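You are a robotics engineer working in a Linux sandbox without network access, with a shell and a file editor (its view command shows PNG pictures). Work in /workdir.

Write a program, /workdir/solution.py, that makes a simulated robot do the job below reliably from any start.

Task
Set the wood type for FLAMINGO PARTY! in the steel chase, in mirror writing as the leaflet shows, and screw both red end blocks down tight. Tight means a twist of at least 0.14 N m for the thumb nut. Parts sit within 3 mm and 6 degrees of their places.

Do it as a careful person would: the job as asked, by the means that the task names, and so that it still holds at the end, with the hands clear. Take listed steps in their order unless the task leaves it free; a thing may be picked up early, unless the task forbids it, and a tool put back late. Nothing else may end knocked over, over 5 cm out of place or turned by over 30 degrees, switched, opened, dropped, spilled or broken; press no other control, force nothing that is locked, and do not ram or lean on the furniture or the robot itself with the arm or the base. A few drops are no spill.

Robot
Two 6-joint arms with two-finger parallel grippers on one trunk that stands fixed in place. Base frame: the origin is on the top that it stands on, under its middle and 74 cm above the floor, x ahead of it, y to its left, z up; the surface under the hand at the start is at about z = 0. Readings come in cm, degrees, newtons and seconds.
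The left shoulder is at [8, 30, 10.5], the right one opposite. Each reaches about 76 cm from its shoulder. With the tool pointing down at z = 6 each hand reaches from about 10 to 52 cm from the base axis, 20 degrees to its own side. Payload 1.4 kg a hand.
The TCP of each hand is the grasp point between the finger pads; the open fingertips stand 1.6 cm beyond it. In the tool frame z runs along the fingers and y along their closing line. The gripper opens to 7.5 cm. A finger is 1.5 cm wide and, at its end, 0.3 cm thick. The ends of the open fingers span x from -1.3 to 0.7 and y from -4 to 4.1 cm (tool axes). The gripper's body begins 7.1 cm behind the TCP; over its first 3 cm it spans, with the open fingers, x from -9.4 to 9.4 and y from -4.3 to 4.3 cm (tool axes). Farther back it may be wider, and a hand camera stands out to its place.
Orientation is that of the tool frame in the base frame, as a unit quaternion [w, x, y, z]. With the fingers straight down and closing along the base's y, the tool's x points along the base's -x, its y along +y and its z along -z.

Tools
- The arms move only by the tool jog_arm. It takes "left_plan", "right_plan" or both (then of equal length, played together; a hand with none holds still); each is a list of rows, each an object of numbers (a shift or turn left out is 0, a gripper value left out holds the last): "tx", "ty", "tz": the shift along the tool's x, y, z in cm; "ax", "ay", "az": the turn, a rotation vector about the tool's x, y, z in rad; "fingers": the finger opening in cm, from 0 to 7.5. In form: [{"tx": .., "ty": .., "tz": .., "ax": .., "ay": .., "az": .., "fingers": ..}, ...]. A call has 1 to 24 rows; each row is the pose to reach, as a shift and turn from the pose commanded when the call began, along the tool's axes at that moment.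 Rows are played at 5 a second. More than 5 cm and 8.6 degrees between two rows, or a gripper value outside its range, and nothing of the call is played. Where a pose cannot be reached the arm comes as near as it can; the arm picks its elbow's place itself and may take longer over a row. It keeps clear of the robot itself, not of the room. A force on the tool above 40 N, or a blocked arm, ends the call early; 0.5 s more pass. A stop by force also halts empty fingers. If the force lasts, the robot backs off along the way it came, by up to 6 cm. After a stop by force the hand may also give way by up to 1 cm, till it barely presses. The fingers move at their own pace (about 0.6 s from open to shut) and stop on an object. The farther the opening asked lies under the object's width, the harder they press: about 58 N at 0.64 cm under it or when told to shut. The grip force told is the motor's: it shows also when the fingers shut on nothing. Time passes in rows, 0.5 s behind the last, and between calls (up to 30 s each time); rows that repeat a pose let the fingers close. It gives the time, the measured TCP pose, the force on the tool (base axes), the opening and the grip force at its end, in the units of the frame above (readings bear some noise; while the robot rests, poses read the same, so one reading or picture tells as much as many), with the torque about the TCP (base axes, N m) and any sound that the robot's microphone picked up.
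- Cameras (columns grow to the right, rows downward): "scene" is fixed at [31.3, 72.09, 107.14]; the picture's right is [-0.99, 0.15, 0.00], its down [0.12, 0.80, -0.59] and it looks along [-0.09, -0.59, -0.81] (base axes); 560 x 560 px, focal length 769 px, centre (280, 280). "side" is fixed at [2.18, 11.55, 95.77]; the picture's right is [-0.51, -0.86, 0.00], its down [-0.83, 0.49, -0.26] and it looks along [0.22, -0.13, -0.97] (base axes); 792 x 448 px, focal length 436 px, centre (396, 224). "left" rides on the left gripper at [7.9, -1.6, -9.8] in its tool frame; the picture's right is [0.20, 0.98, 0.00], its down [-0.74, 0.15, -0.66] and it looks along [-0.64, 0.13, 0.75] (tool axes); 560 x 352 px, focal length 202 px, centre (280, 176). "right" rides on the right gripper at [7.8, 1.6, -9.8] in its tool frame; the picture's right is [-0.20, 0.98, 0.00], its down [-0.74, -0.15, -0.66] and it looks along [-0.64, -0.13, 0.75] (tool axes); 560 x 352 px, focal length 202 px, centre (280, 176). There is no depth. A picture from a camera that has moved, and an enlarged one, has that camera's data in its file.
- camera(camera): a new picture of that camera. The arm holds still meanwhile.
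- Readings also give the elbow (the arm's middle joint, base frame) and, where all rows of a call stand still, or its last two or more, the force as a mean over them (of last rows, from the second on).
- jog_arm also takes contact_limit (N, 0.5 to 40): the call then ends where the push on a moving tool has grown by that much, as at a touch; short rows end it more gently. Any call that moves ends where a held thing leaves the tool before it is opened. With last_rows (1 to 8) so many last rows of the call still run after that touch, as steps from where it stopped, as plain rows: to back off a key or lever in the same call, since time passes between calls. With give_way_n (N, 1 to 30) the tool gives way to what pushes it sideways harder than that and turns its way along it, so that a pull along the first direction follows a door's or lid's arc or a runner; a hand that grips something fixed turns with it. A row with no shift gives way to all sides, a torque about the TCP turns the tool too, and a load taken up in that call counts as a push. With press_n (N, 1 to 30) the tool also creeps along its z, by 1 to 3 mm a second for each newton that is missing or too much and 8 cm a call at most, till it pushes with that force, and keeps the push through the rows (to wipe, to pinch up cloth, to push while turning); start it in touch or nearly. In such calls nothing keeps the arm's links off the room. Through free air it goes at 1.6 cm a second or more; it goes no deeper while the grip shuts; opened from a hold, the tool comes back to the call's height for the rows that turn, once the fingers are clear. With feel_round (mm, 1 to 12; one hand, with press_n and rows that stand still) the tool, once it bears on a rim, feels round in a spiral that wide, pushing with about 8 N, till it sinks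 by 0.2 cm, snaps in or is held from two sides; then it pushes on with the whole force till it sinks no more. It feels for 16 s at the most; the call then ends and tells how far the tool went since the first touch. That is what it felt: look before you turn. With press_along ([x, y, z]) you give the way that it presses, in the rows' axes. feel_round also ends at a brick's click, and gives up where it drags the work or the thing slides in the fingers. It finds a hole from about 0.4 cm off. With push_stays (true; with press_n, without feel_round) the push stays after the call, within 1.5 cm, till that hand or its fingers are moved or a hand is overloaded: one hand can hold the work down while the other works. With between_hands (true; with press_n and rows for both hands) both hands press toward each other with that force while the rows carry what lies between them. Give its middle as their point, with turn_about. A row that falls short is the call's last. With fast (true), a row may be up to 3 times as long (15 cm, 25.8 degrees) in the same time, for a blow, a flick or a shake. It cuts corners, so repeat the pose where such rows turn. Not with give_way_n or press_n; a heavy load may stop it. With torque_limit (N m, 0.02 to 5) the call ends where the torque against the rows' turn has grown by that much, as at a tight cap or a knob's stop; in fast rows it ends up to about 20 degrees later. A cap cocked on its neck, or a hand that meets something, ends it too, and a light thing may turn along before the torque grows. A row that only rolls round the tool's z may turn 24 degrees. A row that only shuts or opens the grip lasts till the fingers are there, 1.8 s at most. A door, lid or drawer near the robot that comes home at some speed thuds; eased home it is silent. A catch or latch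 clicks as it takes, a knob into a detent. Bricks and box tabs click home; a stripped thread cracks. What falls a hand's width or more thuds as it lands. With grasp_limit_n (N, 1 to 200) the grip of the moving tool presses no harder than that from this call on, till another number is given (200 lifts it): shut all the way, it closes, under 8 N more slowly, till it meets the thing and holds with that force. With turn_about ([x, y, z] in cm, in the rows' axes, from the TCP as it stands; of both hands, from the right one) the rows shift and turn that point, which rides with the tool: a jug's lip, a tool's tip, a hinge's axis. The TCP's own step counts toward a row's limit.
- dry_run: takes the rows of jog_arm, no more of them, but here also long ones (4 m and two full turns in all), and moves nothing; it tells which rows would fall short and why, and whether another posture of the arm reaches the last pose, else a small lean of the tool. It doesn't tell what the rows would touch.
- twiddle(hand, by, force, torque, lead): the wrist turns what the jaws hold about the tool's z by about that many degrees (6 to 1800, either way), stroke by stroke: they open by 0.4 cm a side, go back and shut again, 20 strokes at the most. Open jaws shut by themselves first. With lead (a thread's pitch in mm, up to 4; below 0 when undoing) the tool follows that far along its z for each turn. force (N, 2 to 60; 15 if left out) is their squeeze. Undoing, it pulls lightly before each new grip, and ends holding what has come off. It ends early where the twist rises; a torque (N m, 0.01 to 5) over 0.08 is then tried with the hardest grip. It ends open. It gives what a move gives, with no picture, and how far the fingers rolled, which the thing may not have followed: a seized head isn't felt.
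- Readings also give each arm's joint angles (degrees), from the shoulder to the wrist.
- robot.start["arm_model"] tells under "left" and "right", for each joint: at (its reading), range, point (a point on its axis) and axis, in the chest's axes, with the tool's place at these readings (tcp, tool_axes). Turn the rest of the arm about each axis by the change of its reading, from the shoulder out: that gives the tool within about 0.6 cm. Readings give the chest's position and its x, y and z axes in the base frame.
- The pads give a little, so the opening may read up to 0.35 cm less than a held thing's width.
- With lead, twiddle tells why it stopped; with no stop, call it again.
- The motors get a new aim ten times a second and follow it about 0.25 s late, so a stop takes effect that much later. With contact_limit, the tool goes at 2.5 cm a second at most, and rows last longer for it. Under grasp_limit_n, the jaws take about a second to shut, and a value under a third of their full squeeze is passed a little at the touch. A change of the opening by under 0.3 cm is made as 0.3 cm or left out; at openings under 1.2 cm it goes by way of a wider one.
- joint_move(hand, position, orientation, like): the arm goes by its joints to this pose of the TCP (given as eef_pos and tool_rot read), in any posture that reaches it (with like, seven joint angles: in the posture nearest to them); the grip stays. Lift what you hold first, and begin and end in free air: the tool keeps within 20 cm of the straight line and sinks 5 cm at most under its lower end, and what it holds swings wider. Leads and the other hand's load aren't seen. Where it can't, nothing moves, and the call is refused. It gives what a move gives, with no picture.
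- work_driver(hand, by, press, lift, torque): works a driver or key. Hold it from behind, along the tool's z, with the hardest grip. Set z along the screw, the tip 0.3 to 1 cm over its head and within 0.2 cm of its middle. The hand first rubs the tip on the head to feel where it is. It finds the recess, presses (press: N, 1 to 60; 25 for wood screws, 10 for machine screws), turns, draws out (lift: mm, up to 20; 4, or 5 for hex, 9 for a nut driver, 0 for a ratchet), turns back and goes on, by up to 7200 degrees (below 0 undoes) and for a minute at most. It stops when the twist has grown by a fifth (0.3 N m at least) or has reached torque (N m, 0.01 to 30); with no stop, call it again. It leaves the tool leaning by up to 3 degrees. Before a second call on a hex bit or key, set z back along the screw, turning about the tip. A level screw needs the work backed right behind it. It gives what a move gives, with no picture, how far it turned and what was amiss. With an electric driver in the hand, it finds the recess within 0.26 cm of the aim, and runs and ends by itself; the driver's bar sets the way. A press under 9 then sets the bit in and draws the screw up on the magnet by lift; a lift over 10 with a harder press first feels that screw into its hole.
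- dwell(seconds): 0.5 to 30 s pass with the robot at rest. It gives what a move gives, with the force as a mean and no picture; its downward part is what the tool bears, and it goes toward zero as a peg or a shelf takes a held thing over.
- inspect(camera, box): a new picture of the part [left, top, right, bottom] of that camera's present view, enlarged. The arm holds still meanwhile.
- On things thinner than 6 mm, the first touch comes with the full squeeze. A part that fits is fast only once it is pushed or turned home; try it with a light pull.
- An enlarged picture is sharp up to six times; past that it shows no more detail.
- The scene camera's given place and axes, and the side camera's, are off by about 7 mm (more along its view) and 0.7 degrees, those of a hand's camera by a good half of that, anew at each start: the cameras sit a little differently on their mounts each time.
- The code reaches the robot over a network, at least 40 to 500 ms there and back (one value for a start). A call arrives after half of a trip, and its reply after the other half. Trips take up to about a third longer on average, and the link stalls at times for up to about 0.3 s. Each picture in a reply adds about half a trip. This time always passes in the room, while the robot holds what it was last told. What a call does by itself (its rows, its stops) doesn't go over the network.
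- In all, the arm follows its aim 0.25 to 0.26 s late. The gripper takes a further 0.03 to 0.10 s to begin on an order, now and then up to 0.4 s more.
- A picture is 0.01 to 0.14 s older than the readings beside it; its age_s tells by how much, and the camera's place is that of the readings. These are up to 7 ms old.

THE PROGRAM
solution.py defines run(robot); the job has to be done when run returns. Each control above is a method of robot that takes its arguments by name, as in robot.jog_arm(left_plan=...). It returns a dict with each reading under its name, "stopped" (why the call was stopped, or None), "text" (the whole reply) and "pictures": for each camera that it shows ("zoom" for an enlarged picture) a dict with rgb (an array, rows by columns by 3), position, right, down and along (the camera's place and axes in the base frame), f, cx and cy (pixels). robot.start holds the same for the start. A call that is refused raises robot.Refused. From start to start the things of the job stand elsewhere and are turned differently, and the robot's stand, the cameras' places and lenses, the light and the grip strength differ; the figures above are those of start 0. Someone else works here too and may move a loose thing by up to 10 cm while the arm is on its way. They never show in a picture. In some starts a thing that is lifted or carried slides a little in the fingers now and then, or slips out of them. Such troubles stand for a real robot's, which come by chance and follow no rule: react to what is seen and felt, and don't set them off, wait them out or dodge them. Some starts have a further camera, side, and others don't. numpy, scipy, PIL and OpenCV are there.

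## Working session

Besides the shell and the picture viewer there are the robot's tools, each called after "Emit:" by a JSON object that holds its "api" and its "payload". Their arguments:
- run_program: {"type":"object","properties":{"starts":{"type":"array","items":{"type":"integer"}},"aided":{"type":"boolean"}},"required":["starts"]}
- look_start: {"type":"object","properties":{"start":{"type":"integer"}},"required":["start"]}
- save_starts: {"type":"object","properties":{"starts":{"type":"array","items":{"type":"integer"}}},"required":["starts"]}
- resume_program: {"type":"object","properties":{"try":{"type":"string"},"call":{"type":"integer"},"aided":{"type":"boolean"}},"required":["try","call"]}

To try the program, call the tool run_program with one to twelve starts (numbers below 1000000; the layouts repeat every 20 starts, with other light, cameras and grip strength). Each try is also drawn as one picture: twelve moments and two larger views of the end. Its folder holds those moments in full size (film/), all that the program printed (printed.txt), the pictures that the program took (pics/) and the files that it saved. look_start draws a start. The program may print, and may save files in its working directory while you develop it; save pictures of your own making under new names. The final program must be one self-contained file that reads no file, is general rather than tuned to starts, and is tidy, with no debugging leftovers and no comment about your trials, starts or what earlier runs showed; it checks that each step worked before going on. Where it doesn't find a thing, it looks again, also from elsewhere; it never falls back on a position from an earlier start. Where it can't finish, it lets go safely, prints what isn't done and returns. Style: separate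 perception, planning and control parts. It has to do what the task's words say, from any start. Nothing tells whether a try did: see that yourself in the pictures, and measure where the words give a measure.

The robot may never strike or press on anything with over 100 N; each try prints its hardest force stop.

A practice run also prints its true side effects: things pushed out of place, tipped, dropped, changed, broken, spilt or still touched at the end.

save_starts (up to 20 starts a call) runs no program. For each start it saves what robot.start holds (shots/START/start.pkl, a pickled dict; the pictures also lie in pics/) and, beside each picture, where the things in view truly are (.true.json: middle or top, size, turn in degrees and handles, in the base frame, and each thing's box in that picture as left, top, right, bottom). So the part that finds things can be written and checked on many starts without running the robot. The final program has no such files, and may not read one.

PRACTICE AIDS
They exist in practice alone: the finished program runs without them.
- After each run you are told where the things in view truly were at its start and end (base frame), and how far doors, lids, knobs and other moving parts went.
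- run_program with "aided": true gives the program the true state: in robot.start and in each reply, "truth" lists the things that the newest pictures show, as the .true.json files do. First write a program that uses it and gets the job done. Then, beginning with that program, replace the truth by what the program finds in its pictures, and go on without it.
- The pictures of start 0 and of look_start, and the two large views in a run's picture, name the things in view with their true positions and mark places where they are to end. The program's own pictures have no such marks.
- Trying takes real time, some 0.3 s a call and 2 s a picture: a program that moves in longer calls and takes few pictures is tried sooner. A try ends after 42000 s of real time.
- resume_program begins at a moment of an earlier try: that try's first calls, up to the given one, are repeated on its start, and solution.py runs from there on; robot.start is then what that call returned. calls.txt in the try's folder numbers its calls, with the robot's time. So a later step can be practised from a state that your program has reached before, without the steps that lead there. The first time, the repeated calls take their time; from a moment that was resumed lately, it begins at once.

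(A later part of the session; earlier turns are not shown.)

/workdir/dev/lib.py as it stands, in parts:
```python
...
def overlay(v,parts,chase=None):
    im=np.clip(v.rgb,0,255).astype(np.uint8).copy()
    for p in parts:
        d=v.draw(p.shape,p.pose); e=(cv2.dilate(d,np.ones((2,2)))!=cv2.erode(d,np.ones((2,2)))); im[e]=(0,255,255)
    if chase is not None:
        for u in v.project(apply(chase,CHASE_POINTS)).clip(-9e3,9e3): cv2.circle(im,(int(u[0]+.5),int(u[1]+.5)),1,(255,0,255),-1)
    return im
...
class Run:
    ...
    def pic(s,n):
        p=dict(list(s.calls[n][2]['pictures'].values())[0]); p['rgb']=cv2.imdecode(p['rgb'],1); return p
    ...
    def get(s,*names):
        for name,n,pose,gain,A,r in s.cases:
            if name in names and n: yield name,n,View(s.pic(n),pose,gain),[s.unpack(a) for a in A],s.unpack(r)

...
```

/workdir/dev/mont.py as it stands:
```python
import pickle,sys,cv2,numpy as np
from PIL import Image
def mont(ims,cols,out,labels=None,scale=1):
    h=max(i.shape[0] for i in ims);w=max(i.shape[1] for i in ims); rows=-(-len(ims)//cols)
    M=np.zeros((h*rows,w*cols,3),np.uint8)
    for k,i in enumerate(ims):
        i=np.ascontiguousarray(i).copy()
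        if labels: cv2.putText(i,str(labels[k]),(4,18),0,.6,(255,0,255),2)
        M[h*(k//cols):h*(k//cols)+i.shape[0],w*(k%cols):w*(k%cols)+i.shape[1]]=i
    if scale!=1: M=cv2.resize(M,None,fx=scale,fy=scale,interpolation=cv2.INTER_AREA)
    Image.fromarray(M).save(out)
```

```bash
cd /workdir/dev; cat src/p2.py src/p3.py
```

```text
# ======================================================================================
# Arm models: kinematics, and what the cameras teach about the true arms
# ======================================================================================

SIDES = ('left', 'right')
FINGER_REACH = 1.6                      # fingertips beyond the TCP
FINGERTIP_CORNER = (0.62, 0.12, 1.55)   # what the hand's camera sees: x, y beyond the pad, z


class Kinematics:
    """One arm as its motors see it, in the base frame. Works on many postures at once."""
    JOINTS = [0, 1, 3, 4, 5, 6]

    def __init__(self, start, side):
        model = start['arm_model'][side]
        chest = np.array(start['chest position'], float)
        self.home, self.limits, points, axes = (np.array(model[key], float)[self.JOINTS]
                                                for key in ('at', 'range', 'point', 'axis'))
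        self.points, self.axes = points + chest, unit(axes)
        left, _, right = np.linalg.svd(np.array(model['tool_axes'], float).T)
        self.home_tool = frame(left @ right, model['tcp'] + chest)
        self.generators = np.zeros((6, 4, 4))
        for generator, point, axis in zip(self.generators, self.points, self.axes):
            generator[:3] = np.c_[skew(axis), np.cross(point, axis)]

    def forward(self, joints):
        """Tool poses, and the joints' twists as columns."""
        angles = np.radians(joints - self.home)[..., None, None]
        pose = np.broadcast_to(np.eye(4), angles.shape[:-3] + (4, 4))
        twists = []
        for i, generator in enumerate(self.generators):
            axis = pose[..., :3, :3] @ self.axes[i]
            point = pose[..., :3, :3] @ self.points[i] + pose[..., :3, 3]
            twists.append(np.concatenate([np.cross(point, axis), axis], -1))
            angle = angles[..., i, :, :]
            pose = pose @ (np.eye(4) + np.sin(angle) * generator
                           + (1 - np.cos(angle)) * generator @ generator)
        return pose @ self.home_tool, np.stack(twists, -1)

    def tool(self, joints):
        return self.forward(joints)[0]

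    def inverse(self, goals, near=None):
        """Joints for each pose, and how far they stay from their limits (negative: no way)."""
        goals = np.asarray(goals)
        joints = np.tile(self.home if near is None else near, (len(goals), 1))
        if near is None:
            wrists = goals[:, :3, 3] + goals[:, :3, :3] @ apply(inv(self.home_tool), self.points[5])
            bearing = np.degrees(np.arctan2(*(wrists - self.points[0]).T[1::-1]))
            heading = np.degrees(np.arctan2(-goals[:, 0, 1], goals[:, 1, 1]))
            joints[:, 0] = self.axes[0, 2] * bearing
            joints[:, 5] = self.axes[5, 2] * wrap(heading - bearing)
        lever = 15.0
        for _ in range(25):
            poses, twists = self.forward(joints)
            spin = Rotation.from_matrix(goals[:, :3, :3] @ poses[:, :3, :3].swapaxes(1, 2))
            error = np.c_[goals[:, :3, 3] - poses[:, :3, 3], lever * spin.as_rotvec()]
            if np.abs(error).max() < 1e-3:
                break
            linear = twists[:, :3] + np.cross(twists[:, 3:], poses[:, :3, 3:], axis=1)
            jacobian = np.concatenate([linear, lever * twists[:, 3:]], 1)
            normal = jacobian.swapaxes(1, 2) @ jacobian + 0.2 * np.eye(6)
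            step = np.degrees(np.linalg.solve(normal, jacobian.swapaxes(1, 2) @ error[..., None]))
            joints += step[..., 0] / np.maximum(1, np.abs(step).max(1) / 25)
        room = np.minimum(joints - self.limits[:, 0], self.limits[:, 1] - joints).min(1)
        return joints, np.where(np.abs(error).max(1) < 0.02, room, -99.0)


class Calibration:
    """A Kalman filter for where one arm's fingers and camera truly are in the world.

    Its state holds a step of the base's pose, steady offsets and passing play of the joints,
    the sag of shoulder and elbow, and a step of the camera on its mount.
    """
    BASE, OFFSET, PLAY, SAG, MOUNT = (slice(*ends) for ends in
                                      ((0, 6), (6, 12), (12, 18), (18, 20), (20, 26)))
    PLAY_SIGMA = np.radians(0.13)

    def __init__(self, kinematics, told_camera, base):
        self.kinematics, self.rough_base = kinematics, base
        self.rough_mount = inv(kinematics.home_tool) @ told_camera
        self.state = np.zeros(26)
        self.covariance = np.diag(np.r_[spread((1.5, 1.5, 0.15), (0.1, 0.1, 1.5)),
                                        np.radians([1.8] * 6), [self.PLAY_SIGMA] * 6,
                                        np.radians([1.0] * 2), spread(0.4, 0.45)] ** 2)
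        self.last_joints = kinematics.home

    @property
    def base(self):
        return self.rough_base @ exp6(self.state[self.BASE])

    @property
    def mount(self):
        return self.rough_mount @ exp6(self.state[self.MOUNT])

    def loads(self, joints):
        """For each joint, its share of the two sags: how far out the hand hangs from it."""
        tool, twists = self.kinematics.forward(joints)
        sinking = -(twists[..., 2, :] + np.cross(twists[..., 3:, :], tool[..., :3, 3:], axis=-2)[..., 2, :])
        return sinking[..., None] * np.eye(6)[:, 1:3] / 30

    def joint_errors(self, joints):
        return np.degrees(self.state[self.OFFSET] + self.state[self.PLAY]
                          + self.loads(joints) @ self.state[self.SAG])

    def tool(self, joints):
        return self.base @ self.kinematics.tool(joints + self.joint_errors(joints))

    def joints_for(self, poses, near=None):
        """Motor angles that put the true tool at these poses, and their room to the limits."""
        true, room = self.kinematics.inverse(inv(self.base) @ np.asarray(poses), near)
        joints = true - self.joint_errors(true)
        limits = self.kinematics.limits
        left = np.minimum(joints - limits[:, 0], limits[:, 1] - joints).min(1)
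        return joints, np.where(room > -99, left, room)

    def camera(self, joints):
        """The camera's expected pose, and how a step of the state moves it."""
        tool, twists = self.kinematics.forward(joints + self.joint_errors(joints))
        to_camera = adjoint(inv(tool @ self.mount))
        by_joint = to_camera @ twists
        jacobian = np.c_[to_camera, by_joint, by_joint, by_joint @ self.loads(joints), np.eye(6)]
        return self.base @ tool @ self.mount, jacobian

    def expect(self, joints):
        """Lets the play fade over the way since the last look; gives the camera's pose and doubt."""
        kept = np.ones(26)
        kept[self.PLAY] = np.exp(-np.abs(joints - self.last_joints) / 6 - 0.05)
        self.last_joints = joints
        self.state *= kept
        self.covariance = self.covariance * np.outer(kept, kept) + np.diag(1 - kept ** 2) * self.PLAY_SIGMA ** 2
        pose, jacobian = self.camera(joints)
        return pose, jacobian @ self.covariance @ jacobian.T

    def correct(self, miss, jacobian, noise, gate):
        doubt = np.linalg.inv(jacobian @ self.covariance @ jacobian.T + noise)
        if miss @ doubt @ miss > gate:
            return False
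        gain = self.covariance @ jacobian.T @ doubt
        self.state += gain @ miss
        self.covariance -= gain @ jacobian @ self.covariance
        return True

    def saw_camera_at(self, joints, pose, information):
        expected, jacobian = self.camera(joints)
        noise = 4 * np.linalg.inv(information) + np.diag(spread(0.01, 0.03) ** 2)
        return self.correct(log6(inv(expected) @ pose), jacobian, noise, 150)

    def saw_fingertip(self, view, corner, pixel):
        """Takes in the pixel at which a point of the hand, given in the tool frame, was seen."""
        own = Camera(view.size, view.focal, view.centre, self.mount)
        jacobian = np.zeros((2, 26))
        jacobian[:, self.MOUNT] = -own.pull(np.eye(4), np.array([corner] * 2), np.eye(2)) @ adjoint(own.pose)
        noise = np.eye(2) * (0.03 * own.scale(corner)) ** 2
        return self.correct(pixel - own.project(corner), jacobian, noise, 16)


# ======================================================================================
# Planning: grasps, stopovers and viewpoints
# ======================================================================================

CARRY_HEIGHT = 3.5      # underside of a carried part: above set type and studs
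ENTRY_TILT = 8          # a block enters its row with one edge first
ENTRY_GAP = 0.55        # and this far from its neighbour
FINGERS_DOWN = frame(np.diag([-1.0, 1.0, -1.0]))
HAND_POINTS = np.array([(x, y, z) for xs, ys, zs in (((-4.5, 4.5), (-6, 6), (-7.1,)),      # body
                                                     ((6, 9.8), (-3.5, 3.5), (-8, -12)),   # camera
                                                     ((-13,), (-4, 4), (-15, -24)))        # wrist
                        for x in xs for y in ys for z in zs])


def finger_points(opening):
    """Points on both fingers' ends. A finger widens upwards on the side away from the camera."""
    return np.array([(x, sign * (opening / 2 + thickness), FINGER_REACH - up)
                     for up in np.arange(0, 2.9, 0.2)
                     for x in np.linspace(-0.6 - up, 0.65, 3 + round(2 * up))
                     for thickness in (0, 0.3 + 0.3 * up) for sign in (-1, 1)])


SHUT_ON_TYPE = finger_points(TYPE_LENGTH)


def reaching(point, heading, lean=0.0):
    """The tool's pose with its fingertips at a point, swung away from its camera by lean."""
    return flat(*point, heading) @ FINGERS_DOWN @ turn(Y, -lean) @ shift(z=-FINGER_REACH)


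def overhang(shape, hold):
    """How far the fingers stand out past a held block's leading face, where a neighbour would be."""
    fingers = apply(inv(hold), SHUT_ON_TYPE)
    return shape.low[1] - fingers[fingers[:, 2] < TYPE_BODY + 0.1, 1].min(initial=9)


def holds(shape):
    """Ways to hold an upright part: its pose in the tool, the span gripped and a cost."""
    if shape is NUT:
        return [(inv(reaching((0, 0, 0.35 + 0.009 * lean), heading, lean)), 2 * NUT_RADIUS, lean / 10)
                for heading in range(-180, 180, 20) for lean in (0, 15, 30, 42)]
    found = []
    middle, height = ((END_FRONT + END_STEP) / 2, 1.05) if shape is END_BLOCK else (0, 1.2)
    for lean in (-25, -12, 0, 10, 20, 30, 40):
        tips = np.array([0, middle, height + 0.005 * abs(lean)])
        for heading, best_lean in ((-90, 20), (90, 5)):
            excess = overhang(shape, inv(reaching(tips, heading, lean))) + 0.15
            if excess < shape.width / 2 + 0.1:
                found.append((inv(reaching(tips + Y * max(excess, 0), heading, lean)), TYPE_LENGTH,
                              abs(lean - best_lean) / 15))
        if shape is not END_BLOCK:
            found += [(inv(reaching(tips, heading, lean)), shape.width, 2 + abs(lean) / 15)
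                      for heading in (0, 180)]
    return found


def lifted(tool, shape, hold):
    """The tool's pose straight above this one, with a held part high enough to be carried."""
    return shift(z=CARRY_HEIGHT - apply(tool @ hold, shape.corners)[:, 2].min()) @ tool


def room_clearance(points):
    """How far each point is from the leaflet's stand, the tray and the wall."""
    x, y, z = np.moveaxis(points, -1, 0)
    leaflet = np.maximum(0.82 * (WORK_AREA[1, 0] - x) + 0.57 * (z + MAT_THICKNESS), np.abs(y + 3.5) - 23)
    tray = np.maximum.reduce([WORK_AREA[1, 1] - y, z - 6, np.abs(x) - 15])
    return np.minimum.reduce([leaflet, tray, y + 55])


def part_clearance(points, parts):
    """The least distance from these points to the boxes around those parts."""
    least = 9.0
    for part in parts:
        if np.linalg.norm(part.centre[:2] - points[0, :2]) < 12:
            local = apply(inv(part.pose), points)
            beyond = np.maximum(part.shape.low - local, local - part.shape.high)
            least = min(least, (np.linalg.norm(beyond.clip(0), axis=1) + beyond.max(1).clip(None, 0)).min())
    return least


@dataclass
class Grasp:
    side: str
    hold: np.ndarray        # the part's pose in the tool
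    tool: np.ndarray
    hover: np.ndarray
    span: float
    opening: float
    cost: float
    direct: bool            # whether the part can go into its seat like this


class Planner:
    """Chooses hands and poses from what is known of the bench. It moves nothing."""

    def __init__(self, bench, models):
        self.bench, self.models = bench, models

    def feasible(self, side, tools):
        """For each tool pose, whether that arm gets there clear of its limits and the room."""
        tools = np.asarray(tools)
        poses = tools.reshape(-1, 4, 4)
        hand = np.einsum('nij,pj->npi', poses[:, :3, :3], HAND_POINTS) + poses[:, None, :3, 3]
        clear = (room_clearance(hand).min(1) > 0.5) & (hand[..., 2].min(1) > 3)
        return (clear & (self.models[side].joints_for(poses)[1] > 2.5)).reshape(tools.shape[:-2])

    def seats(self, shape, seat):
        """The poses in the world that count as this seat."""
        yaws = range(-180, 180, 20) if shape is NUT else (0, 180) if shape.name in SAME_UPSIDE_DOWN else (0,)
        return [self.bench.chase @ seat @ turn(Z, yaw) for yaw in yaws]

    def suits(self, shape, hold, seat, goal):
        """Whether a part held like this can go to that goal without the fingers in the way."""
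        hold = hold @ inv(goal) @ self.bench.chase @ seat
        tool = inv(hold)
        if shape is NUT:
            return tilt_of(tool @ FINGERS_DOWN) < 4 and np.hypot(*tool[:2, 3]) < 0.3 and hold[2, 3] > 1.65
        lowest = apply(tool, SHUT_ON_TYPE)[:, 2].min()
        return (abs(tool[0, 1]) > 0.99 and overhang(shape, hold) < 0.1
                and CHASE_TOP - CHASE_FLOOR - 0.05 < lowest < shape.high[2] - 0.45)

    def goals(self, side, shape, all_holds, seat):
        """For each hold, the poses of the part at which that hand could seat it."""
        found = [[] for _ in all_holds]
        trials = [(i, goal) for i, hold in enumerate(all_holds) for goal in self.seats(shape, seat)
                  if self.suits(shape, hold, seat, goal)]
        ways = []
        for i, goal in trials:
            tool = goal @ inv(all_holds[i])
            if shape is NUT:
                middle = [turn(Z, angle, goal[:3, 3]) @ tool for angle in (-30, 30)]
            else:
                middle = [shift(z=1.2) @ turn(self.bench.chase[:3, 1], -ENTRY_TILT, goal[:3, 3]) @ tool]
            ways.append([lifted(tool, shape, all_holds[i]), *middle, tool])
        for (i, goal), works in zip(trials, self.feasible(side, ways).all(1) if ways else []):
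            if works:
                found[i].append(goal)
        return found

    def finger_room(self, tool, opening, part):
        fingers = apply(tool, finger_points(opening))
        others = [other for other in self.bench.parts() if other is not part]
        above_floor = (fingers[:, 2] - self.bench.floor(fingers)).min()
        return min(part_clearance(fingers, others), room_clearance(fingers).min(),
                   9 if above_floor > 0.1 else above_floor - 0.1)

    def grasps(self, part, seat, busy_side=None):
        """All feasible grasps of a loose part, the best first."""
        shape, found = part.shape, []
        options = holds(shape)
        tools = [part.pose @ inv(hold) for hold, _, _ in options]
        ways = [(tool, lifted(tool, shape, hold)) for tool, (hold, _, _) in zip(tools, options)]
        for side in SIDES:
            chosen = np.flatnonzero(self.feasible(side, ways).all(1))
            goals = self.goals(side, shape, [options[i][0] for i in chosen], seat)
            for i, reachable in zip(chosen, goals):
                hold, span, cost = options[i]
                room, opening = max((min(self.finger_room(tools[i], span + 2 * gap, part), gap), span + 2 * gap)
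                                    for gap in (0.25, 0.45, 0.7))
                if room < 0.05:
                    continue
                cost += 12 * max(0.45 - room, 0) + 0.5 * (side != busy_side) + 5 * (not reachable)
                cost += self.awkwardness(side, tools[i])
                found.append(Grasp(side, hold, *ways[i], span, opening, cost, bool(reachable)))
        return sorted(found, key=lambda grasp: grasp.cost)

    def awkwardness(self, side, tool):
        """A small cost for a long reach, and for a camera that isn't on the arm's side of the hand."""
        model = self.models[side]
        away = tool[:2, 3] - apply(model.base, model.kinematics.points[0])[:2]
        return np.linalg.norm(away) / 40 + 0.4 * (1 + unit(away) @ unit(tool[:2, 0]))

    def stopovers(self, side, shape, hold, seat, start):
        """Poses on the mat where that hand can leave a held part for a better grasp, best first."""
        target = apply(self.bench.chase, seat[:3, 3])
        places = []
        for x in np.arange(-12, 11, 2.0):
            for y in np.arange(-30, 31, 2.0):
                point = np.array([x, y, 1.0])
                beside_chase = (np.abs(apply(inv(self.bench.chase), point)[:2]) - CHASE_HALF).max()
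                room = min(part_clearance(point[None], self.bench.loose), beside_chase) - shape.radius
                if room > 0.8:
                    way = np.linalg.norm(point[:2] - start[:2]) + 1.5 * np.linalg.norm(point - target)
                    places.append((way + 8 * max(2.2 - room, 0), x, y))
        ranked = sorted((cost + abs(yaw) / 10, x, y, yaw) for cost, x, y in places for yaw in range(-180, 180, 30))
        poses = [flat(x, y, 0, yaw) @ shift(y=-shape.middle[1]) for _, x, y, yaw in ranked]
        tools = [pose @ inv(hold) for pose in poses]
        works = self.feasible(side, [(tool, lifted(tool, shape, hold)) for tool in tools]).all(1)
        poses = [pose for pose, ok in zip(poses, works) if ok]
        for pose in poses[:20] + poses[20::max(1, len(poses) // 25)]:
            if any(grasp.direct for grasp in self.grasps(Part(shape, pose), seat)[:1]):
                yield pose
        yield from poses

    def parking(self, side):
        """A pose beyond the mat's end, out of the other arm's way."""
        model = self.models[side]
        shoulder = apply(model.base, model.kinematics.points[0])
        sign = 1 if side == 'left' else -1
        aside = sign * np.clip(39 - sign * shoulder[1], 0, 20)
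        heading = np.degrees(np.arcsin(aside / 24))
        return reaching((shoulder[0] + np.sqrt(24 ** 2 - aside ** 2), shoulder[1] + aside, 9.5), heading)

    def viewpoints(self, side, point):
        """Tool poses from which that hand's camera sees a point of the bench, the best first."""
        model = self.models[side]
        away = point[:2] - apply(model.base, model.kinematics.points[0])[:2]
        bearing = np.degrees(np.arctan2(away[1], away[0]))
        poses = [flat(*point[:2], 0, bearing + swing)
                 @ reaching(((height + 1.6) * -np.tan(np.radians(lean + 15)) + 3.2, 0, height), 0, lean)
                 for swing in (0, -50, 50, -100, 100) for lean in (0, 15, 30, -15) for height in (10, 7)]
        return [pose for pose, ok in zip(poses, self.feasible(side, poses)) if ok]
```

```bash
cd /workdir/dev; cat src/p4.py src/p5.py
```

```text
# ======================================================================================
# Control: one arm, and its camera
# ======================================================================================

class Interrupted(Exception):
    """A step didn't go as planned; looking again and starting it anew may help."""


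class GiveUp(Exception):
    """The job can't be taken any further."""


class Hand:
    """Moves one arm to poses in the world, and makes up for the friction in its joints."""
    FRICTION_LAG = np.array([0.2, 0.5, 0.4, 0.3, 0.25, 0.25])

    def __init__(self, robot, side, base):
        self.robot, self.side = robot, side
        self.kinematics = Kinematics(robot.start, side)
        self.model = Calibration(self.kinematics, told_pose(robot.start['pictures'][side]), base)
        self.read(robot.start)
        self.aim = self.joints          # the posture last commanded
        self.bias = np.zeros(6)         # what the aim has to lead by, besides friction
        self.parked = False

    def read(self, reply):
        w, x, y, z = reply[f'{self.side}_tool_rot']
        told = frame(Rotation.from_quat([x, y, z, w]).as_matrix(), reply[f'{self.side}_eef_pos'])
        coarse = np.array(reply[f'{self.side}_joint angles'], float)[Kinematics.JOINTS]
        self.joints = self.kinematics.inverse(told[None], coarse)[0][0]
        self.width = reply[f'{self.side}_width']
        self.force = np.array(reply[f'{self.side}_wrist_force'])

    @property
    def pose(self):
        return self.model.tool(self.joints)

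    def rows(self, aims, fingers=None):
        steps = [log6(inv(self.kinematics.tool(self.aim)) @ pose)
                 for pose in self.kinematics.tool(np.asarray(aims))]
        grip = {} if fingers is None else {'fingers': float(np.clip(fingers, 0, 7.5))}
        return [dict(zip(('tx', 'ty', 'tz', 'ax', 'ay', 'az'), map(float, step)), **grip) for step in steps]

    def call(self, aims, fingers=None, **options):
        """One call of the robot. Gives its reply, with 'stopped' set also where it fell short."""
        self.parked = False
        reply = self.robot.jog_arm(**{f'{self.side}_plan': self.rows(aims, fingers)}, **options)
        self.read(reply)
        short = next((key for key in reply if 'out of reach' in key), None)
        reply = {**reply, 'stopped': reply['stopped'] or short}
        self.aim = self.joints if reply['stopped'] else aims[-1]
        return reply

    def play(self, postures, fingers=None):
        """Goes through these postures, each joint's aim leading it by its friction."""
        aims, before = [], self.joints
        last, lead = self.aim, np.clip(self.aim - self.bias - self.joints, -self.FRICTION_LAG, self.FRICTION_LAG)
        for posture in postures:
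            moving = np.abs(posture - before) > 0.06
            lead = np.where(moving, self.FRICTION_LAG * np.sign(posture - before), lead)
            before = np.where(moving, posture, before)
            aim = np.clip(posture + lead + self.bias, *(self.kinematics.limits + (0.5, -0.5)).T)
            a, b = self.kinematics.tool(np.array([last, aim]))
            parts = int(np.ceil(max(distance(a, b) / 4.8, angle_between(a, b) / 8.3, 0.1)))
            aims += list(np.linspace(last, aim, parts + 1)[1:])
            last = aim
        for first in range(0, len(aims), 24):
            reply = self.call(aims[first:first + 24], fingers)
            if reply['stopped']:
                raise Interrupted(f"the {self.side} arm was stopped: {reply['stopped']}")

    def postures(self, legs):
        """Joint angles along straight legs, each given as its end pose and its number of rows."""
        poses, start = [], self.pose
        for end, count in legs:
            step = log6(inv(start) @ end)
            poses += [start @ exp6(step * share) for share in np.arange(1, count + 1) / count]
            start = end
        postures, room = self.model.joints_for(poses, self.joints)
        if room.min() < -3:
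            raise Interrupted(f'the {self.side} arm would meet its limits')
        return postures

    def glide(self, *legs, fingers=None):
        self.play(self.postures(legs), fingers)

    def settle(self, goal, tolerance, tries=4):
        """Corrects the aim in free air till the TCP is that near a pose."""
        for _ in range(tries):
            if distance(self.pose, goal) < tolerance and angle_between(self.pose, goal) < 1.2:
                return True
            lag = self.aim - self.bias - self.joints
            self.bias = self.bias + lag - np.clip(lag, -self.FRICTION_LAG, self.FRICTION_LAG)
            self.glide((goal, 2))
        return distance(self.pose, goal) < tolerance

    def travel(self, goal, fingers=None):
        """Swings over to a pose, nowhere lower than on the straight way."""
        (end,), (room,) = self.model.joints_for([goal])
        if room < 0:
            raise Interrupted(f"the {self.side} arm can't get there")
        count = int(max(distance(self.pose, goal) / 3.8, np.abs(end - self.joints).max() / 7.5)) + 1
        shares = np.r_[np.arange(1, count) / count, 1 - 0.35 / count, 1 - 0.08 / count, 1]
        postures = self.joints + np.outer(shares, end - self.joints)
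        poses = self.model.tool(postures)
        poses[:, 2, 3] = np.maximum(poses[:, 2, 3], self.pose[2, 3] + shares * (goal[2, 3] - self.pose[2, 3]))
        raised, room = self.model.joints_for(poses)
        usable = (room > 0) & (np.abs(raised - postures).max(1) < 30)
        self.play(np.where(usable[:, None], raised, postures), fingers)

    def rise(self, height=6.4):
        """Takes the TCP straight up to that height, or as near to it as the arm allows."""
        pose = self.pose
        lifts = np.arange(0.5, height - pose[2, 3] + 0.25, 0.5)
        if len(lifts):
            room = self.model.joints_for([shift(z=lift) @ pose for lift in lifts], self.joints)[1]
            lift = lifts[room > 0].max(initial=0)
            self.glide((shift(z=min(lift, 0.8)) @ pose, 1), (shift(z=lift) @ pose, 1 + int(lift / 2)))

    def can_reach(self, *poses):
        """Asks the robot, which knows its own body, whether the arm can take these poses."""
        postures, room = self.model.joints_for(poses)
        if room.min() < 0:
            return False
        way = np.linspace(self.joints, postures[0], 7)[1:-1]
        reply = self.robot.dry_run(**{f'{self.side}_plan': self.rows([*way, *postures])})
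        return not any('fall short' in key for key in reply)

    def relax(self):
        """Takes the push off whatever the hand touches."""
        self.call([self.joints + self.bias])

    def grip(self, opening):
        self.call([self.aim, self.aim], opening)


class Eyes:
    """Takes pictures and works out where they were taken from."""

    def __init__(self, robot, hands, base):
        self.robot, self.hands, self.base = robot, hands, base
        self.gains = {}
        self.camera = self.wide = None
        self.closeups = []

    def look(self, camera):
        """A new wide view. A hand's view also teaches that hand where it truly is."""
        picture = self.robot.camera(camera=camera)['pictures'][camera]
        return self.take_in(camera, picture)

    def take_in(self, camera, picture):
        told = told_pose(picture)
        if camera in self.hands:
            hand = self.hands[camera]
            hand.joints = hand.kinematics.inverse([told @ inv(hand.model.rough_mount)], hand.joints)[0][0]
            pose, covariance = hand.model.expect(hand.joints)
        else:
            pose, covariance = self.base @ told, np.diag(spread(1.5, 1.0) ** 2)
        view = View(picture, pose)
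        gain = colour_gain(view)
        view.gain = self.gains[camera] = self.gains.get(camera, 1.0) if gain is None else gain
        locator = CameraLocator(view, covariance)
        view.located = locator.locate()
        if view.located and camera in self.hands:
            view.located = hand.model.saw_camera_at(hand.joints, view.pose, locator.information)
            view.pose = hand.model.camera(hand.joints)[0]
        self.camera, self.wide, self.closeups = camera, view, []
        return view

    def closeup(self, point, radius, pixels_per_cm):
        """An enlarged view of a point in the last wide view; one taken before may do."""
        for view in self.closeups:
            if view.shows(point, radius) and view.scale(point) > 0.7 * pixels_per_cm:
                return view
        wide = self.wide
        zoom = np.clip(min(pixels_per_cm, wide.size[1] / 2.2 / radius) / wide.scale(point), 1, 6)
        extent = np.ceil(wide.size / zoom)
        corner = np.round(wide.project(point) - extent / 2).clip(0, wide.size - extent)
        box = [int(value) for value in (*corner, *(corner + extent))]
        picture = self.robot.inspect(camera=self.camera, box=box)['pictures']['zoom']
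        self.closeups.append(View(picture, wide.pose, wide.gain))
        return self.closeups[-1]

    def check_fingertips(self, hand):
        """Finds the hand's camera on its mount, by where the last wide view has the fingertips."""
        x, beyond_pad, z = FINGERTIP_CORNER
        seen = 0
        for sign in (-1, 1):
            corner = np.array([x, sign * (hand.width / 2 + beyond_pad), z])
            view = self.closeup(apply(hand.pose, corner), 2.2, 70)
            pixel = find_fingertip(view, view.project(apply(hand.pose, corner)))
            seen += pixel is not None and hand.model.saw_fingertip(view, corner, pixel)
        return seen == 2


# ======================================================================================
# The job
# ======================================================================================

def seats_in_order():
    """Each part's kind and pose in the chase, in the order of the leaflet's steps."""
    steps = []
    for x, row in zip(ROW_X, ROWS):
        y = ROW_START
        for name in row:
            steps.append((TYPE[name], shift(x, y + TYPE[name].width / 2, CHASE_FLOOR)))
            y += TYPE[name].width
    steps += [(END_BLOCK, shift(x, STUD_Y, CHASE_FLOOR)) for x in ROW_X]
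    return steps + [(NUT, shift(x, STUD_Y, CHASE_FLOOR + END_PLATE)) for x in ROW_X]


class Job:
    FIRST_SIGHTS = {'left': ((-8, 25), (3, 22), (2, 6)), 'right': ((-9, -27), (3, -22), (0, -5))}
    MORE_SIGHTS = [(x, y) for y in (0, -14, 14, -28, 28, -42) for x in (-6, 10, -20)]

    def __init__(self, robot):
        self.robot = robot
        self.bench = Bench()
        self.hands = {}
        self.active = None      # the hand that is out over the bench

    # ---- knowing the bench ----

    def get_bearings(self):
        pictures = self.robot.start['pictures']
        mat = find_mat(pictures.values())
        if mat is None:
            mat = find_mat(self.robot.camera(camera=name)['pictures'][name] for name in pictures)
        if mat is None:
            raise GiveUp("the cutting mat isn't to be seen")
        self.hands = {side: Hand(self.robot, side, inv(mat)) for side in SIDES}
        self.eyes = Eyes(self.robot, self.hands, inv(mat))
        self.planner = Planner(self.bench, {side: hand.model for side, hand in self.hands.items()})
        for side in SIDES:
            self.eyes.take_in(side, pictures[side])
        for side, hand in self.hands.items():
            fingertips_seen = 0
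            for sight in self.FIRST_SIGHTS[side]:
                if self.look_at(np.array(sight), [side]) and fingertips_seen < 2:
                    fingertips_seen += self.eyes.check_fingertips(hand)

    def use(self, side):
        """Gives that hand, with the other one out of its way."""
        for other in self.hands.values():
            if other.side != side and not other.parked:
                self.park(other)
        self.active = self.hands[side]
        return self.active

    def park(self, hand):
        hand.rise()
        hand.travel(self.planner.parking(hand.side))
        hand.parked = True

    def look_at(self, point, sides=SIDES):
        """Takes a hand's camera over a point and notes what it sees. False if none gets there."""
        options = [(rank + 3 * self.planner.awkwardness(side, pose), side, pose) for side in sides
                   for rank, pose in enumerate(self.planner.viewpoints(side, point)[:4])]
        for _, side, pose in sorted(options, key=lambda option: option[0]):
            hand = self.use(side)
            if hand.can_reach(pose):
                hand.rise()
                hand.travel(pose, fingers=7.5)
                self.survey(side)
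                return True
        return False

    def survey(self, camera, skip=None):
        """Looks through a camera and brings the list of loose parts up to date."""
        view, bench = self.eyes.look(camera), self.bench
        if camera in SIDES and view.located:
            self.track_chase(view)
            for part in bench.loose:
                if part is not skip and view.shows(part.centre, 1.5) and is_gone(view, part):
                    bench.forget(part)
        for colour, shapes in SHAPES_BY_COLOUR.items():
            for point in spots(view, colour, bench.parts())[:10]:
                if all(len(bench.of_kind(shape)) >= bench.wanted(shape) for shape in shapes):
                    break
                if view.shows(point, 1.5) and view.scale(point) > 4.5 and self.may_be_new(point):
                    part = recognise(self.eyes.closeup(point, shapes[0].radius + 0.6, 32), bench, colour, point)
                    if part.quality > GOOD_FIT and bench.wanted(part.shape):
                        bench.note(part)
        return view

    def may_be_new(self, point):
        return all(np.linalg.norm(part.centre[:2] - point[:2]) > 1.2 for part in self.bench.parts())

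    def track_chase(self, view):
        if self.bench.chase is None:
            self.bench.chase = find_chase(view)
        else:
            pose = fit_chase(view, self.bench.chase)
            if pose is not None:
                self.bench.chase = pose

    def search(self, found, near=None):
        """Looks around, from more and more places, till found() holds."""
        sights = [] if near is None else [near[:2]]
        distant = [camera for camera in self.robot.start['pictures'] if camera not in SIDES]
        for sight in sights + distant + [np.array(sight) for sight in self.MORE_SIGHTS]:
            if found():
                return True
            if isinstance(sight, str):
                self.use(None) if False else [self.park(h) for h in self.hands.values() if not h.parked]
                self.survey(sight)
            else:
                self.look_at(sight)
        return found()

    # ---- fetching ----

    def choose_grasp(self, shape, seat):
        busy = self.active and self.active.side
        options = [(grasp, part) for part in self.bench.of_kind(shape)
                   for grasp in self.planner.grasps(part, seat, busy)]
        for grasp, part in sorted(options, key=lambda option: option[0].cost)[:25]:
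            if self.use(grasp.side).can_reach(grasp.hover, grasp.tool):
                return grasp, part
        raise Interrupted(f'no hand can take the {shape.name}')

    def fetch(self, shape, seat):
        """Picks up a part of that kind. Gives the hand and the grasp."""
        if not self.search(lambda: self.bench.of_kind(shape), self.last_seen):
            raise GiveUp(f"the {shape.name} can't be found")
        grasp, part = self.choose_grasp(shape, seat)
        hand = self.use(grasp.side)
        hand.rise()
        hand.travel(grasp.hover, fingers=max(grasp.opening, 4.5))
        self.last_seen = part.centre
        self.survey(hand.side, skip=part)
        seen = identify(self.eyes.closeup(part.centre, shape.radius + 0.8, 60), self.bench, part)
        self.bench.forget(part)
        if seen.quality > GOOD_FIT and self.bench.wanted(seen.shape):
            self.bench.note(seen)
        if seen.quality <= GOOD_FIT or seen.shape is not shape:
            self.survey(hand.side)
            raise Interrupted(f"the {shape.name} isn't where it was")
        near = [option for option in self.planner.grasps(seen, seat, hand.side) if option.side == hand.side
                and distance(option.tool, grasp.tool) < 2 and angle_between(option.tool, grasp.tool) < 25]
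        if not near or near[0].cost > grasp.cost + 2:
            raise Interrupted(f'the {shape.name} needs another grasp')
        grasp = near[0]
        above = shift(z=shape.high[2] + 0.5 - grasp.hold[2, 3] + FINGER_REACH) @ grasp.tool
        hand.glide((above, 3), fingers=grasp.opening)
        hand.settle(above, 0.25, tries=2)
        hand.glide((grasp.tool, 3))
        hand.settle(grasp.tool, 0.12)
        hold = inv(hand.pose) @ seen.pose
        hand.grip(0)
        if not -0.45 < hand.width - grasp.span < 0.2:
            self.let_go(hand, grasp.opening)
            raise Interrupted(f"the fingers didn't shut on the {shape.name}")
        self.bench.forget(seen)
        self.held = shape
        hand.glide((shift(z=1) @ hand.pose, 2), (grasp.hover, 2))
        return hand, squared(hold, shape)

    def let_go(self, hand, opening):
        hand.grip(opening)
        self.held = None
        hand.rise()

    def in_hand(self, hand, shape, hold):
        """Looks where the hand is, and how the part lies in it now."""
        view = self.eyes.look(hand.side)
        if view.located:
            self.track_chase(view)
        closeup = self.eyes.closeup(apply(hand.pose @ hold, shape.middle), shape.radius + 0.3, 80)
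        part = fit_held(closeup, hand.pose, shape, hold)
        return inv(hand.pose) @ part.pose if part.quality > 0.5 else None

    def leave_on_mat(self, hand, shape, hold, seat):
        for pose in self.planner.stopovers(hand.side, shape, hold, seat, hand.pose[:3, 3]):
            if hand.can_reach(lifted(pose @ inv(hold), shape, hold), pose @ inv(hold)):
                break
        else:
            raise Interrupted(f'there is no place to put the {shape.name} down')
        hand.travel(lifted(pose @ inv(hold), shape, hold))
        seen = self.in_hand(hand, shape, hold)
        tool = pose @ inv(hold if seen is None else seen)
        hand.glide((shift(z=0.7) @ tool, 3), (shift(z=-0.2) @ tool, 3))
        hand.relax()
        self.let_go(hand, hand.width + 1.4)
        self.bench.note(Part(shape, pose))

    # ---- seating ----

    def slide_in(self, hand, shape, hold, goal):
        """Dips one edge of a block into its row, finds the wall with it, and packs the block."""
        across, along = self.bench.chase[:3, :2].T
        entry = frame(position=along * ENTRY_GAP) @ goal
        edge = entry[:3, 3] - across * TYPE_LENGTH / 2
        tilted = turn(along, -ENTRY_TILT, edge) @ entry @ inv(hold)
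        depth = CHASE_TOP - CHASE_FLOOR

        def moved(pose, x=0.0, y=0.0, z=0.0):
            return frame(position=across * x + along * y + Z * z) @ pose

        above = moved(tilted, 0.32, 0, depth + 0.5)
        hand.glide((moved(above, z=1.0), 3), (above, 2))
        hand.settle(above, 0.15)
        hand.glide((moved(tilted, 0.32, 0, depth - 0.6), 3), (moved(tilted, -0.4, 0, depth - 0.7), 3),
                   (moved(entry @ inv(hold), -0.1, 0, -0.2), 4))
        hand.glide((moved(goal @ inv(hold), 0, -0.45, -0.15), 5))

    def install_type(self, hand, shape, hold, seat, goal):
        self.slide_in(hand, shape, hold, goal)
        hand.relax()
        self.let_go(hand, TYPE_LENGTH + 0.9)
        self.track_chase(self.eyes.look(hand.side))
        goal = self.bench.chase @ inv(self.chase_before) @ goal
        part = fit_seated(self.eyes.closeup(apply(goal, shape.middle), 2.2, 70), shape, goal)
        self.report(shape, log6(inv(goal) @ part.pose), part.quality)
        self.bench.seated.append((shape, seat))

    def report(self, *a):
        pass

    def seat_part(self, shape, seat):
        self.last_seen = None
        for _ in range(8):
            try:
                hand, hold = self.fetch(shape, seat)
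                goal = self.nearest_goal(hand, shape, hold, seat)
                if goal is not None:
                    hand.travel(lifted(goal @ inv(hold), shape, hold))
                    hold = self.in_hand(hand, shape, hold)
                    if hold is None:
                        raise GiveUp('lost')
                    goal = self.nearest_goal(hand, shape, hold, seat)
                if goal is None:
                    self.leave_on_mat(hand, shape, hold, seat)
                    continue
                self.chase_before = self.bench.chase
                self.install_type(hand, shape, hold, seat, goal)
                return
            except Interrupted as reason:
                self.report('interrupted', reason)
                if self.held:
                    raise GiveUp('held')
        raise GiveUp(f"the {shape.name} didn't go into its place")

    def nearest_goal(self, hand, shape, hold, seat):
        goals = self.planner.goals(hand.side, shape, [hold], seat)[0]
        return min(goals, key=lambda goal: self.planner.awkwardness(hand.side, goal @ inv(hold)), default=None)

    def run(self, count=20):
        self.held = None
        self.get_bearings()
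        if not self.search(lambda: self.bench.chase is not None, np.array([-5, 0])):
            raise GiveUp("the chase can't be found")
        for shape, seat in seats_in_order()[:count]:
            self.seat_part(shape, seat)


def squared(hold, shape):
    """A hold as it is once the pads have shut: the part centred and square between them."""
    if shape is NUT:
        aside = np.cross(Y, hold[:3, 2])
        level = frame(np.c_[unit(aside), Y, np.cross(unit(aside), Y)])
    else:
        closing = hold[:3, np.argmax(np.abs(hold[1, :3]))]
        level = exp6(np.r_[0, 0, 0, np.cross(closing * np.sign(closing[1]), Y)]) @ frame(hold[:3, :3])
    grip = apply(inv(hold), Z * 1.2)
    pose = frame(position=Z * 1.2) @ level @ shift(*-grip)
    return shift(y=-apply(pose, shape.middle)[1]) @ pose


def run(robot):
    Job(robot).run()
```

```bash
cd /workdir/dev; cat harness.py lib.py replay.py e1.py; ls; ls ../runs
```

```text
# ---------------------------------------------------------------- development harness
import pickle as _pk, time as _tm, traceback as _tb, types as _ty
np.set_printoptions(precision=2,suppress=True,linewidth=250)
_out=None; _R=None
def _fmt(v):
    if isinstance(v,Part): return f'<{v.shape.name} q{v.quality:.2f} {_fmt(v.pose)}>'
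    if isinstance(v,Shape): return v.name
    if isinstance(v,Grasp): return f'G({v.side} c{v.cost:.1f} d{v.direct:d} o{v.opening:.1f} {_fmt(v.tool)})'
    if isinstance(v,Hand): return v.side
    if isinstance(v,View): return f'V{int(v.located)}'
    if isinstance(v,np.ndarray) and v.shape==(4,4):
        P=v if v[2,2]>0 else v@FINGERS_DOWN
        return '[%.2f %.2f %.2f y%.1f t%.1f]'%(*v[:3,3],yaw_of(P),tilt_of(P))
    if isinstance(v,(tuple,list)): return '('+' '.join(_fmt(x) for x in v[:6])+')'
    if isinstance(v,float): return f'{v:.2f}'
    if callable(v) or isinstance(v,(Bench,Job,Eyes,Planner)): return ''
    return str(v)
def LOG(*a):
    if _out: print(f'#{_R.n} t{_R.t:.0f}',*[_fmt(x) for x in a],file=_out,flush=True)
class _Logged:
    def __init__(s,robot):
        s._r=robot; s.start=robot.start; s.Refused=robot.Refused; s.n=0; s.t=0; s.truth=None
        s.f=open('calls.pkl','wb'); _pk.dump(dict(robot.start),s.f)
    def __getattr__(s,name):
        def f(**kw):
            try: r=getattr(s._r,name)(**kw)
            except s.Refused as e:
                _pk.dump((name,kw,str(e)),s.f); s.f.flush(); LOG('REFUSED',name,str(e)[:200]); raise
            s.n+=1; s.t=r.get('t',s.t); s.truth=r.get('truth',s.truth); d=dict(r)
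            d['pictures']={k:{**p,'rgb':cv2.imencode('.png',np.ascontiguousarray(p['rgb']),[cv2.IMWRITE_PNG_COMPRESSION,1])[1]} for k,p in r.get('pictures',{}).items()}
            _pk.dump((name,kw,d),s.f); s.f.flush()
            if r.get('stopped') or any('reach' in k or 'short' in k for k in r) or name=='twiddle' or 'feel_round' in kw or 'sound' in r['text']: LOG('  !',name,r.get('stopped'),{k:v for k,v in r.items() if not k.startswith(('left_','right_','chest','text','pictures','truth','stopped')) and k!='t'})
            return r
        return f
def _trace(owner,name,args=True,post=None):
    fn=owner[name] if isinstance(owner,dict) else getattr(owner,name,None)
    if fn is None: return
    def w(*a,**k):
        try: r=fn(*a,**k)
        except (Interrupted,GiveUp) as e:
            if not getattr(e,'told',0): e.told=1; LOG(name,'RAISED',repr(e))
            raise
        if post: post(r,*a,**k)
        else: LOG(name,*(a if args else ()),'->',r)
        return r
    if isinstance(owner,dict): owner[name]=w
    else: setattr(owner,name,w)
def _moved(r,h,*legs,**k):
    g=legs[-1][0]; LOG('   glide',h,g,'err',h.pose[:3,3]-g[:3,3],np.degrees(log6(h.pose@inv(g))[3:]).round(1),'F',h.force,'w',h.width)
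def _cases():
    f=open('cases.pkl','wb'); G=globals(); of=View.__init__
    def tagged(v,*a):
        of(v,*a); v.n=_R.n
    View.__init__=tagged
    def pack(x):
        if isinstance(x,Shape): return ('shape',x.name)
        if isinstance(x,Part): return ('part',x.shape.name,x.pose,x.quality)
        if isinstance(x,Bench): return ('bench',x.chase,[pack(p) for p in x.loose],[(s.name,p) for s,p in x.seated])
        return x
    def hook(n):
        fn=G[n]
        def w(v,*a,**k):
            A=[pack(x) for x in a]; r=fn(v,*a,**k); _pk.dump((n,v.n,v.pose,v.gain,A,pack(r)),f); f.flush(); return r
        G[n]=w
    for n in ('recognise','identify','fit_held','fit_seated','find_fingertip','fit_chase'): hook(n)
def _install():
    G=globals(); _cases()
    for n in ('recognise','identify','fit_held','fit_seated'): _trace(G,n,False)
    _trace(G,'find_chase',False); _trace(G,'fit_chase',False); _trace(G,'find_fingertip',False)
    _trace(Hand,'glide',post=_moved); _trace(Hand,'travel',post=lambda r,h,g,**k:_moved(r,h,(g,1)))
    _trace(Hand,'grip',post=lambda r,h,o:LOG('   grip',h,o,'w',h.width,h.pose))
    _trace(Eyes,'take_in',post=lambda r,e,c,p:LOG('  look',c,r,*([e.hands[c].pose] if c in e.hands else [])))
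    _trace(Eyes,'check_fingertips',post=lambda r,e,h:LOG('fingertips',r,h.model.state[20:23],np.degrees(h.model.state[23:])))
    for n in ('choose_grasp','fetch','in_hand','leave_on_mat','seat_part','look_at','search','report')+TRACE: _trace(Job,n)
TRACE=()
_run0=run
def main(robot): return _run0(robot)
def run(robot):
    global _out,_R
    _out=open('trace.txt','w'); _R=_Logged(robot); _install(); t=_tm.process_time()
    try: main(_R)
    except Exception: s=_tb.format_exc(); LOG(s); print(s[-400:])
    print('calls',_R.n,'t',_R.t,'cpu',round(_tm.process_time()-t))
import glob,os,pickle,time,json,sys
_d=os.path.dirname(os.path.abspath(__file__))
for _f in sorted(glob.glob(_d+'/src/p*.py')): exec(compile(open(_f).read(),_f,'exec'))
from mont import mont
np.set_printoptions(precision=2,suppress=True,linewidth=200)
def overlay(v,parts,chase=None):
    im=np.clip(v.rgb,0,255).astype(np.uint8).copy()
    for p in parts:
        d=v.draw(p.shape,p.pose); e=(cv2.dilate(d,np.ones((2,2)))!=cv2.erode(d,np.ones((2,2)))); im[e]=(0,255,255)
    if chase is not None:
        for u in v.project(apply(chase,CHASE_POINTS)).clip(-9e3,9e3): cv2.circle(im,(int(u[0]+.5),int(u[1]+.5)),1,(255,0,255),-1)
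    return im
def show(p): return f'{p.shape.name} q{p.quality:.2f} e{p.evidence:.1f} {p.pose[:3,3]} yaw {yaw_of(p.pose):.1f} tilt {tilt_of(p.pose):.1f}'
SH={s.name:s for v in SHAPES_BY_COLOUR.values() for s in v}
def stream(path):
    out=[]
    with open(path,'rb') as f:
        while True:
            try: out.append(pickle.load(f))
            except EOFError: return out
def rundir(r): return r if '/' in r else f'/workdir/runs/{r}'
class Run:
    def __init__(s,r):
        L=stream(rundir(r)+'/calls.pkl'); s.start=L[0]; s.calls=[None]+[c for c in L[1:] if not isinstance(c[2],str)]; s.name=r
        try: s.cases=stream(rundir(r)+'/cases.pkl')
        except FileNotFoundError: s.cases=[]
    def pic(s,n):
        p=dict(list(s.calls[n][2]['pictures'].values())[0]); p['rgb']=cv2.imdecode(p['rgb'],1); return p
    def unpack(s,x):
        if isinstance(x,tuple) and x and isinstance(x[0],str):
            if x[0]=='shape': return SH[x[1]]
            if x[0]=='part': return Part(SH[x[1]],x[2],x[3])
            if x[0]=='bench': return Bench(x[1],[s.unpack(p) for p in x[2]],[(SH[n],p) for n,p in x[3]])
        return x
    def get(s,*names):
        for name,n,pose,gain,A,r in s.cases:
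            if name in names and n: yield name,n,View(s.pic(n),pose,gain),[s.unpack(a) for a in A],s.unpack(r)

def crop(v,parts,point,r=2.6,size=240):
    im=overlay(v,parts); z=size/2/r/v.scale(point); o=size/2-z*v.project(point)
    return cv2.warpAffine(im,np.c_[z*np.eye(2),o],(size,size),flags=cv2.INTER_LINEAR)
import sys,os,pickle,runpy,cv2,numpy as np,shutil
run=sys.argv[1]; src=sys.argv[2] if len(sys.argv)>2 else '/workdir/solution.py'
L=[]
with open(f'/workdir/runs/{run}/calls.pkl','rb') as f:
    while True:
        try: L.append(pickle.load(f))
        except EOFError: break
class R:
    class Refused(Exception): pass
    start=L.pop(0)
    def __getattr__(s,n):
        def f(**k):
            name,kw,r=L.pop(0); assert name==n,(name,n)
            if isinstance(r,str): raise R.Refused(r)
            r['pictures']={k:{**p,'rgb':cv2.imdecode(p['rgb'],1)} for k,p in r['pictures'].items()}
            return r
        return f
os.makedirs('/tmp/rep',exist_ok=True); os.chdir('/tmp/rep')
runpy.run_path(src)['run'](R())
if len(sys.argv)<3: shutil.copy('cases.pkl',f'/workdir/runs/{run}/cases.pkl')
def main(robot): Job(robot).run(5)
base0.py
blocks.pkl
build.sh
cal.pkl
e1.py
fake.py
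glyphs.pkl
harness.py
lib.py
mont.py
replay.py
src
t1.py
t10.py
t11.py
t12.py
t13.py
t14.py
t15.py
t16.py
t17.py
t18.py
t19.py
t2.py
t3.py
t4.py
t5.py
t6.py
t7.py
t8.py
t9.py
views.pkl
vis0.py
002_start0
003_start0
004_start0
004_start11
004_start3
005_start0
006_start0
006_start5
```

View /workdir/start0/pics/000_scene.png

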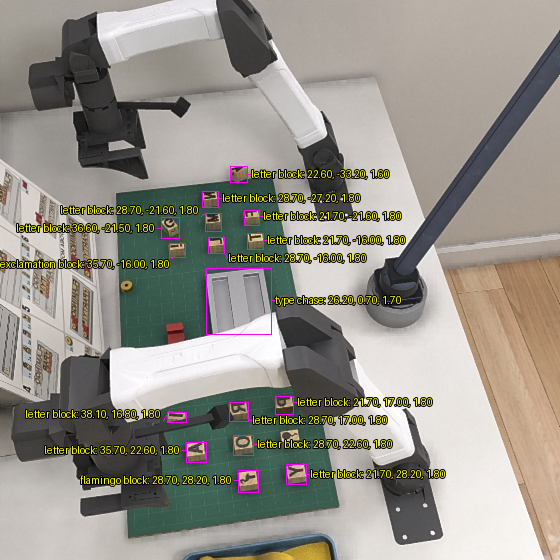

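```bash
cd /workdir; ls runs/002_start0/pics | head -80; ls *.png dev/*.png /tmp/*.png 2>/dev/null | head -60; grep -v glide runs/006_start0/trace.txt | cut -c1-220 | tail -40
```

```text
000_left.json
000_left.png
000_right.json
000_right.png
000_scene.json
000_scene.png
000_side.json
000_side.png
001_zoom.json
001_zoom.png
002_zoom.json
002_zoom.png
003_zoom.json
003_zoom.png
004_zoom.json
004_zoom.png
005_zoom.json
005_zoom.png
006_zoom.json
006_zoom.png
007_zoom.json
007_zoom.png
008_zoom.json
008_zoom.png
009_zoom.json
009_zoom.png
010_zoom.json
010_zoom.png
011_zoom.json
011_zoom.png
012_zoom.json
012_zoom.png
013_zoom.json
013_zoom.png
014_zoom.json
014_zoom.png
015_side.json
015_side.png
#77 t82 recognise -> <F q0.75 [-9.40 -22.90 0.01 y-5.8 t0.1]>
#77 t82 identify -> <F q0.77 [-9.40 -22.91 0.01 y-5.9 t0.1]>
#86 t98    grip left 0 w 2.52 [-9.30 -22.13 2.72 y-95.9 t30.1]
#87 t100 fetch  F [2.70 -8.62 0.50 y0.0 t0.0] -> (left [0.59 0.00 2.71 y-90.0 t29.9])
#89 t102   look left V0 [-2.50 -7.38 5.86 y-90.2 t29.7]
#90 t102 fit_held -> <F q0.85 [-2.49 -6.36 4.11 y1.5 t59.0]>
#90 t102 in_hand  left F [0.59 0.00 2.71 y-90.0 t29.9] -> [1.75 0.02 1.02 y-92.3 t88.7]
#90 t102 leave_on_mat RAISED Interrupted('there is no place to put the F down')
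#90 t102 report  interrupted there is no place to put the F down -> None
#90 t102 seat_part RAISED GiveUp('held')
#90 t102 Traceback (most recent call last):
  File "solution.py", line 1659, in seat_part
    self.leave_on_mat(hand, shape, hold, seat)
    ~~~~~~~~~~~~~~~~~^^^^^^^^^^^^^^^^^^^^^^^^^
  File "solution.py", line 1738, in w
    try: r=fn(*a,**k)
           ~~^^^^^^^^
  File "solution.py", line 1604, in leave_on_mat
    raise Interrupted(f'there is no place to put the {shape.name} down')
<run_path>.Interrupted: there is no place to put the F down

During handling of the above exception, another exception occurred:

Traceback (most recent call last):
  File "solution.py", line 1764, in run
    try: main(_R)
         ~~~~^^^^
  File "solution.py", line 1767, in main
    def main(robot): Job(robot).run(5)
                     ~~~~~~~~~~~~~~^^^
  File "solution.py", line 1680, in run
    self.seat_part(shape, seat)
    ~~~~~~~~~~~~~~^^^^^^^^^^^^^
  File "solution.py", line 1738, in w
    try: r=fn(*a,**k)
           ~~^^^^^^^^
  File "solution.py", line 1667, in seat_part
    raise GiveUp('held')
<run_path>.GiveUp: held
```

```bash
cd /workdir/dev; cat mont.py; python - <<'E'
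import cv2,glob,numpy as np
fs=sorted(glob.glob('/workdir/runs/002_start0/pics/*zoom.png'))
ims=[cv2.resize(cv2.imread(f),(300,220)) for f in fs]
while len(ims)%5: ims.append(ims[0]*0)
cv2.imwrite('/tmp/m.png',np.vstack([np.hstack(ims[i:i+5]) for i in range(0,len(ims),5)]))
E
cat > t20.py <<'E'
from lib import *
R=Run('006_start0')
ims=[]
for name,n,v,A,r in R.get('fit_held'):
    ims.append(overlay(v,[r])); ims.append(R.pic(n-1)['rgb'])
for name,n,v,A,r in R.get('identify'):
    ims.append(overlay(v,[r]))
    ims.append(R.pic(n-1)['rgb'])
ims=ims[:4]
cv2.imwrite('/tmp/n.png',np.vstack([np.hstack(ims[:2]),np.hstack(ims[2:4])])[...,::-1])
E
python t20.py
```

```text
import pickle,sys,cv2,numpy as np
from PIL import Image
def mont(ims,cols,out,labels=None,scale=1):
    h=max(i.shape[0] for i in ims);w=max(i.shape[1] for i in ims); rows=-(-len(ims)//cols)
    M=np.zeros((h*rows,w*cols,3),np.uint8)
    for k,i in enumerate(ims):
        i=np.ascontiguousarray(i).copy()
        if labels: cv2.putText(i,str(labels[k]),(4,18),0,.6,(255,0,255),2)
        M[h*(k//cols):h*(k//cols)+i.shape[0],w*(k%cols):w*(k%cols)+i.shape[1]]=i
    if scale!=1: M=cv2.resize(M,None,fx=scale,fy=scale,interpolation=cv2.INTER_AREA)
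    Image.fromarray(M).save(out)
```

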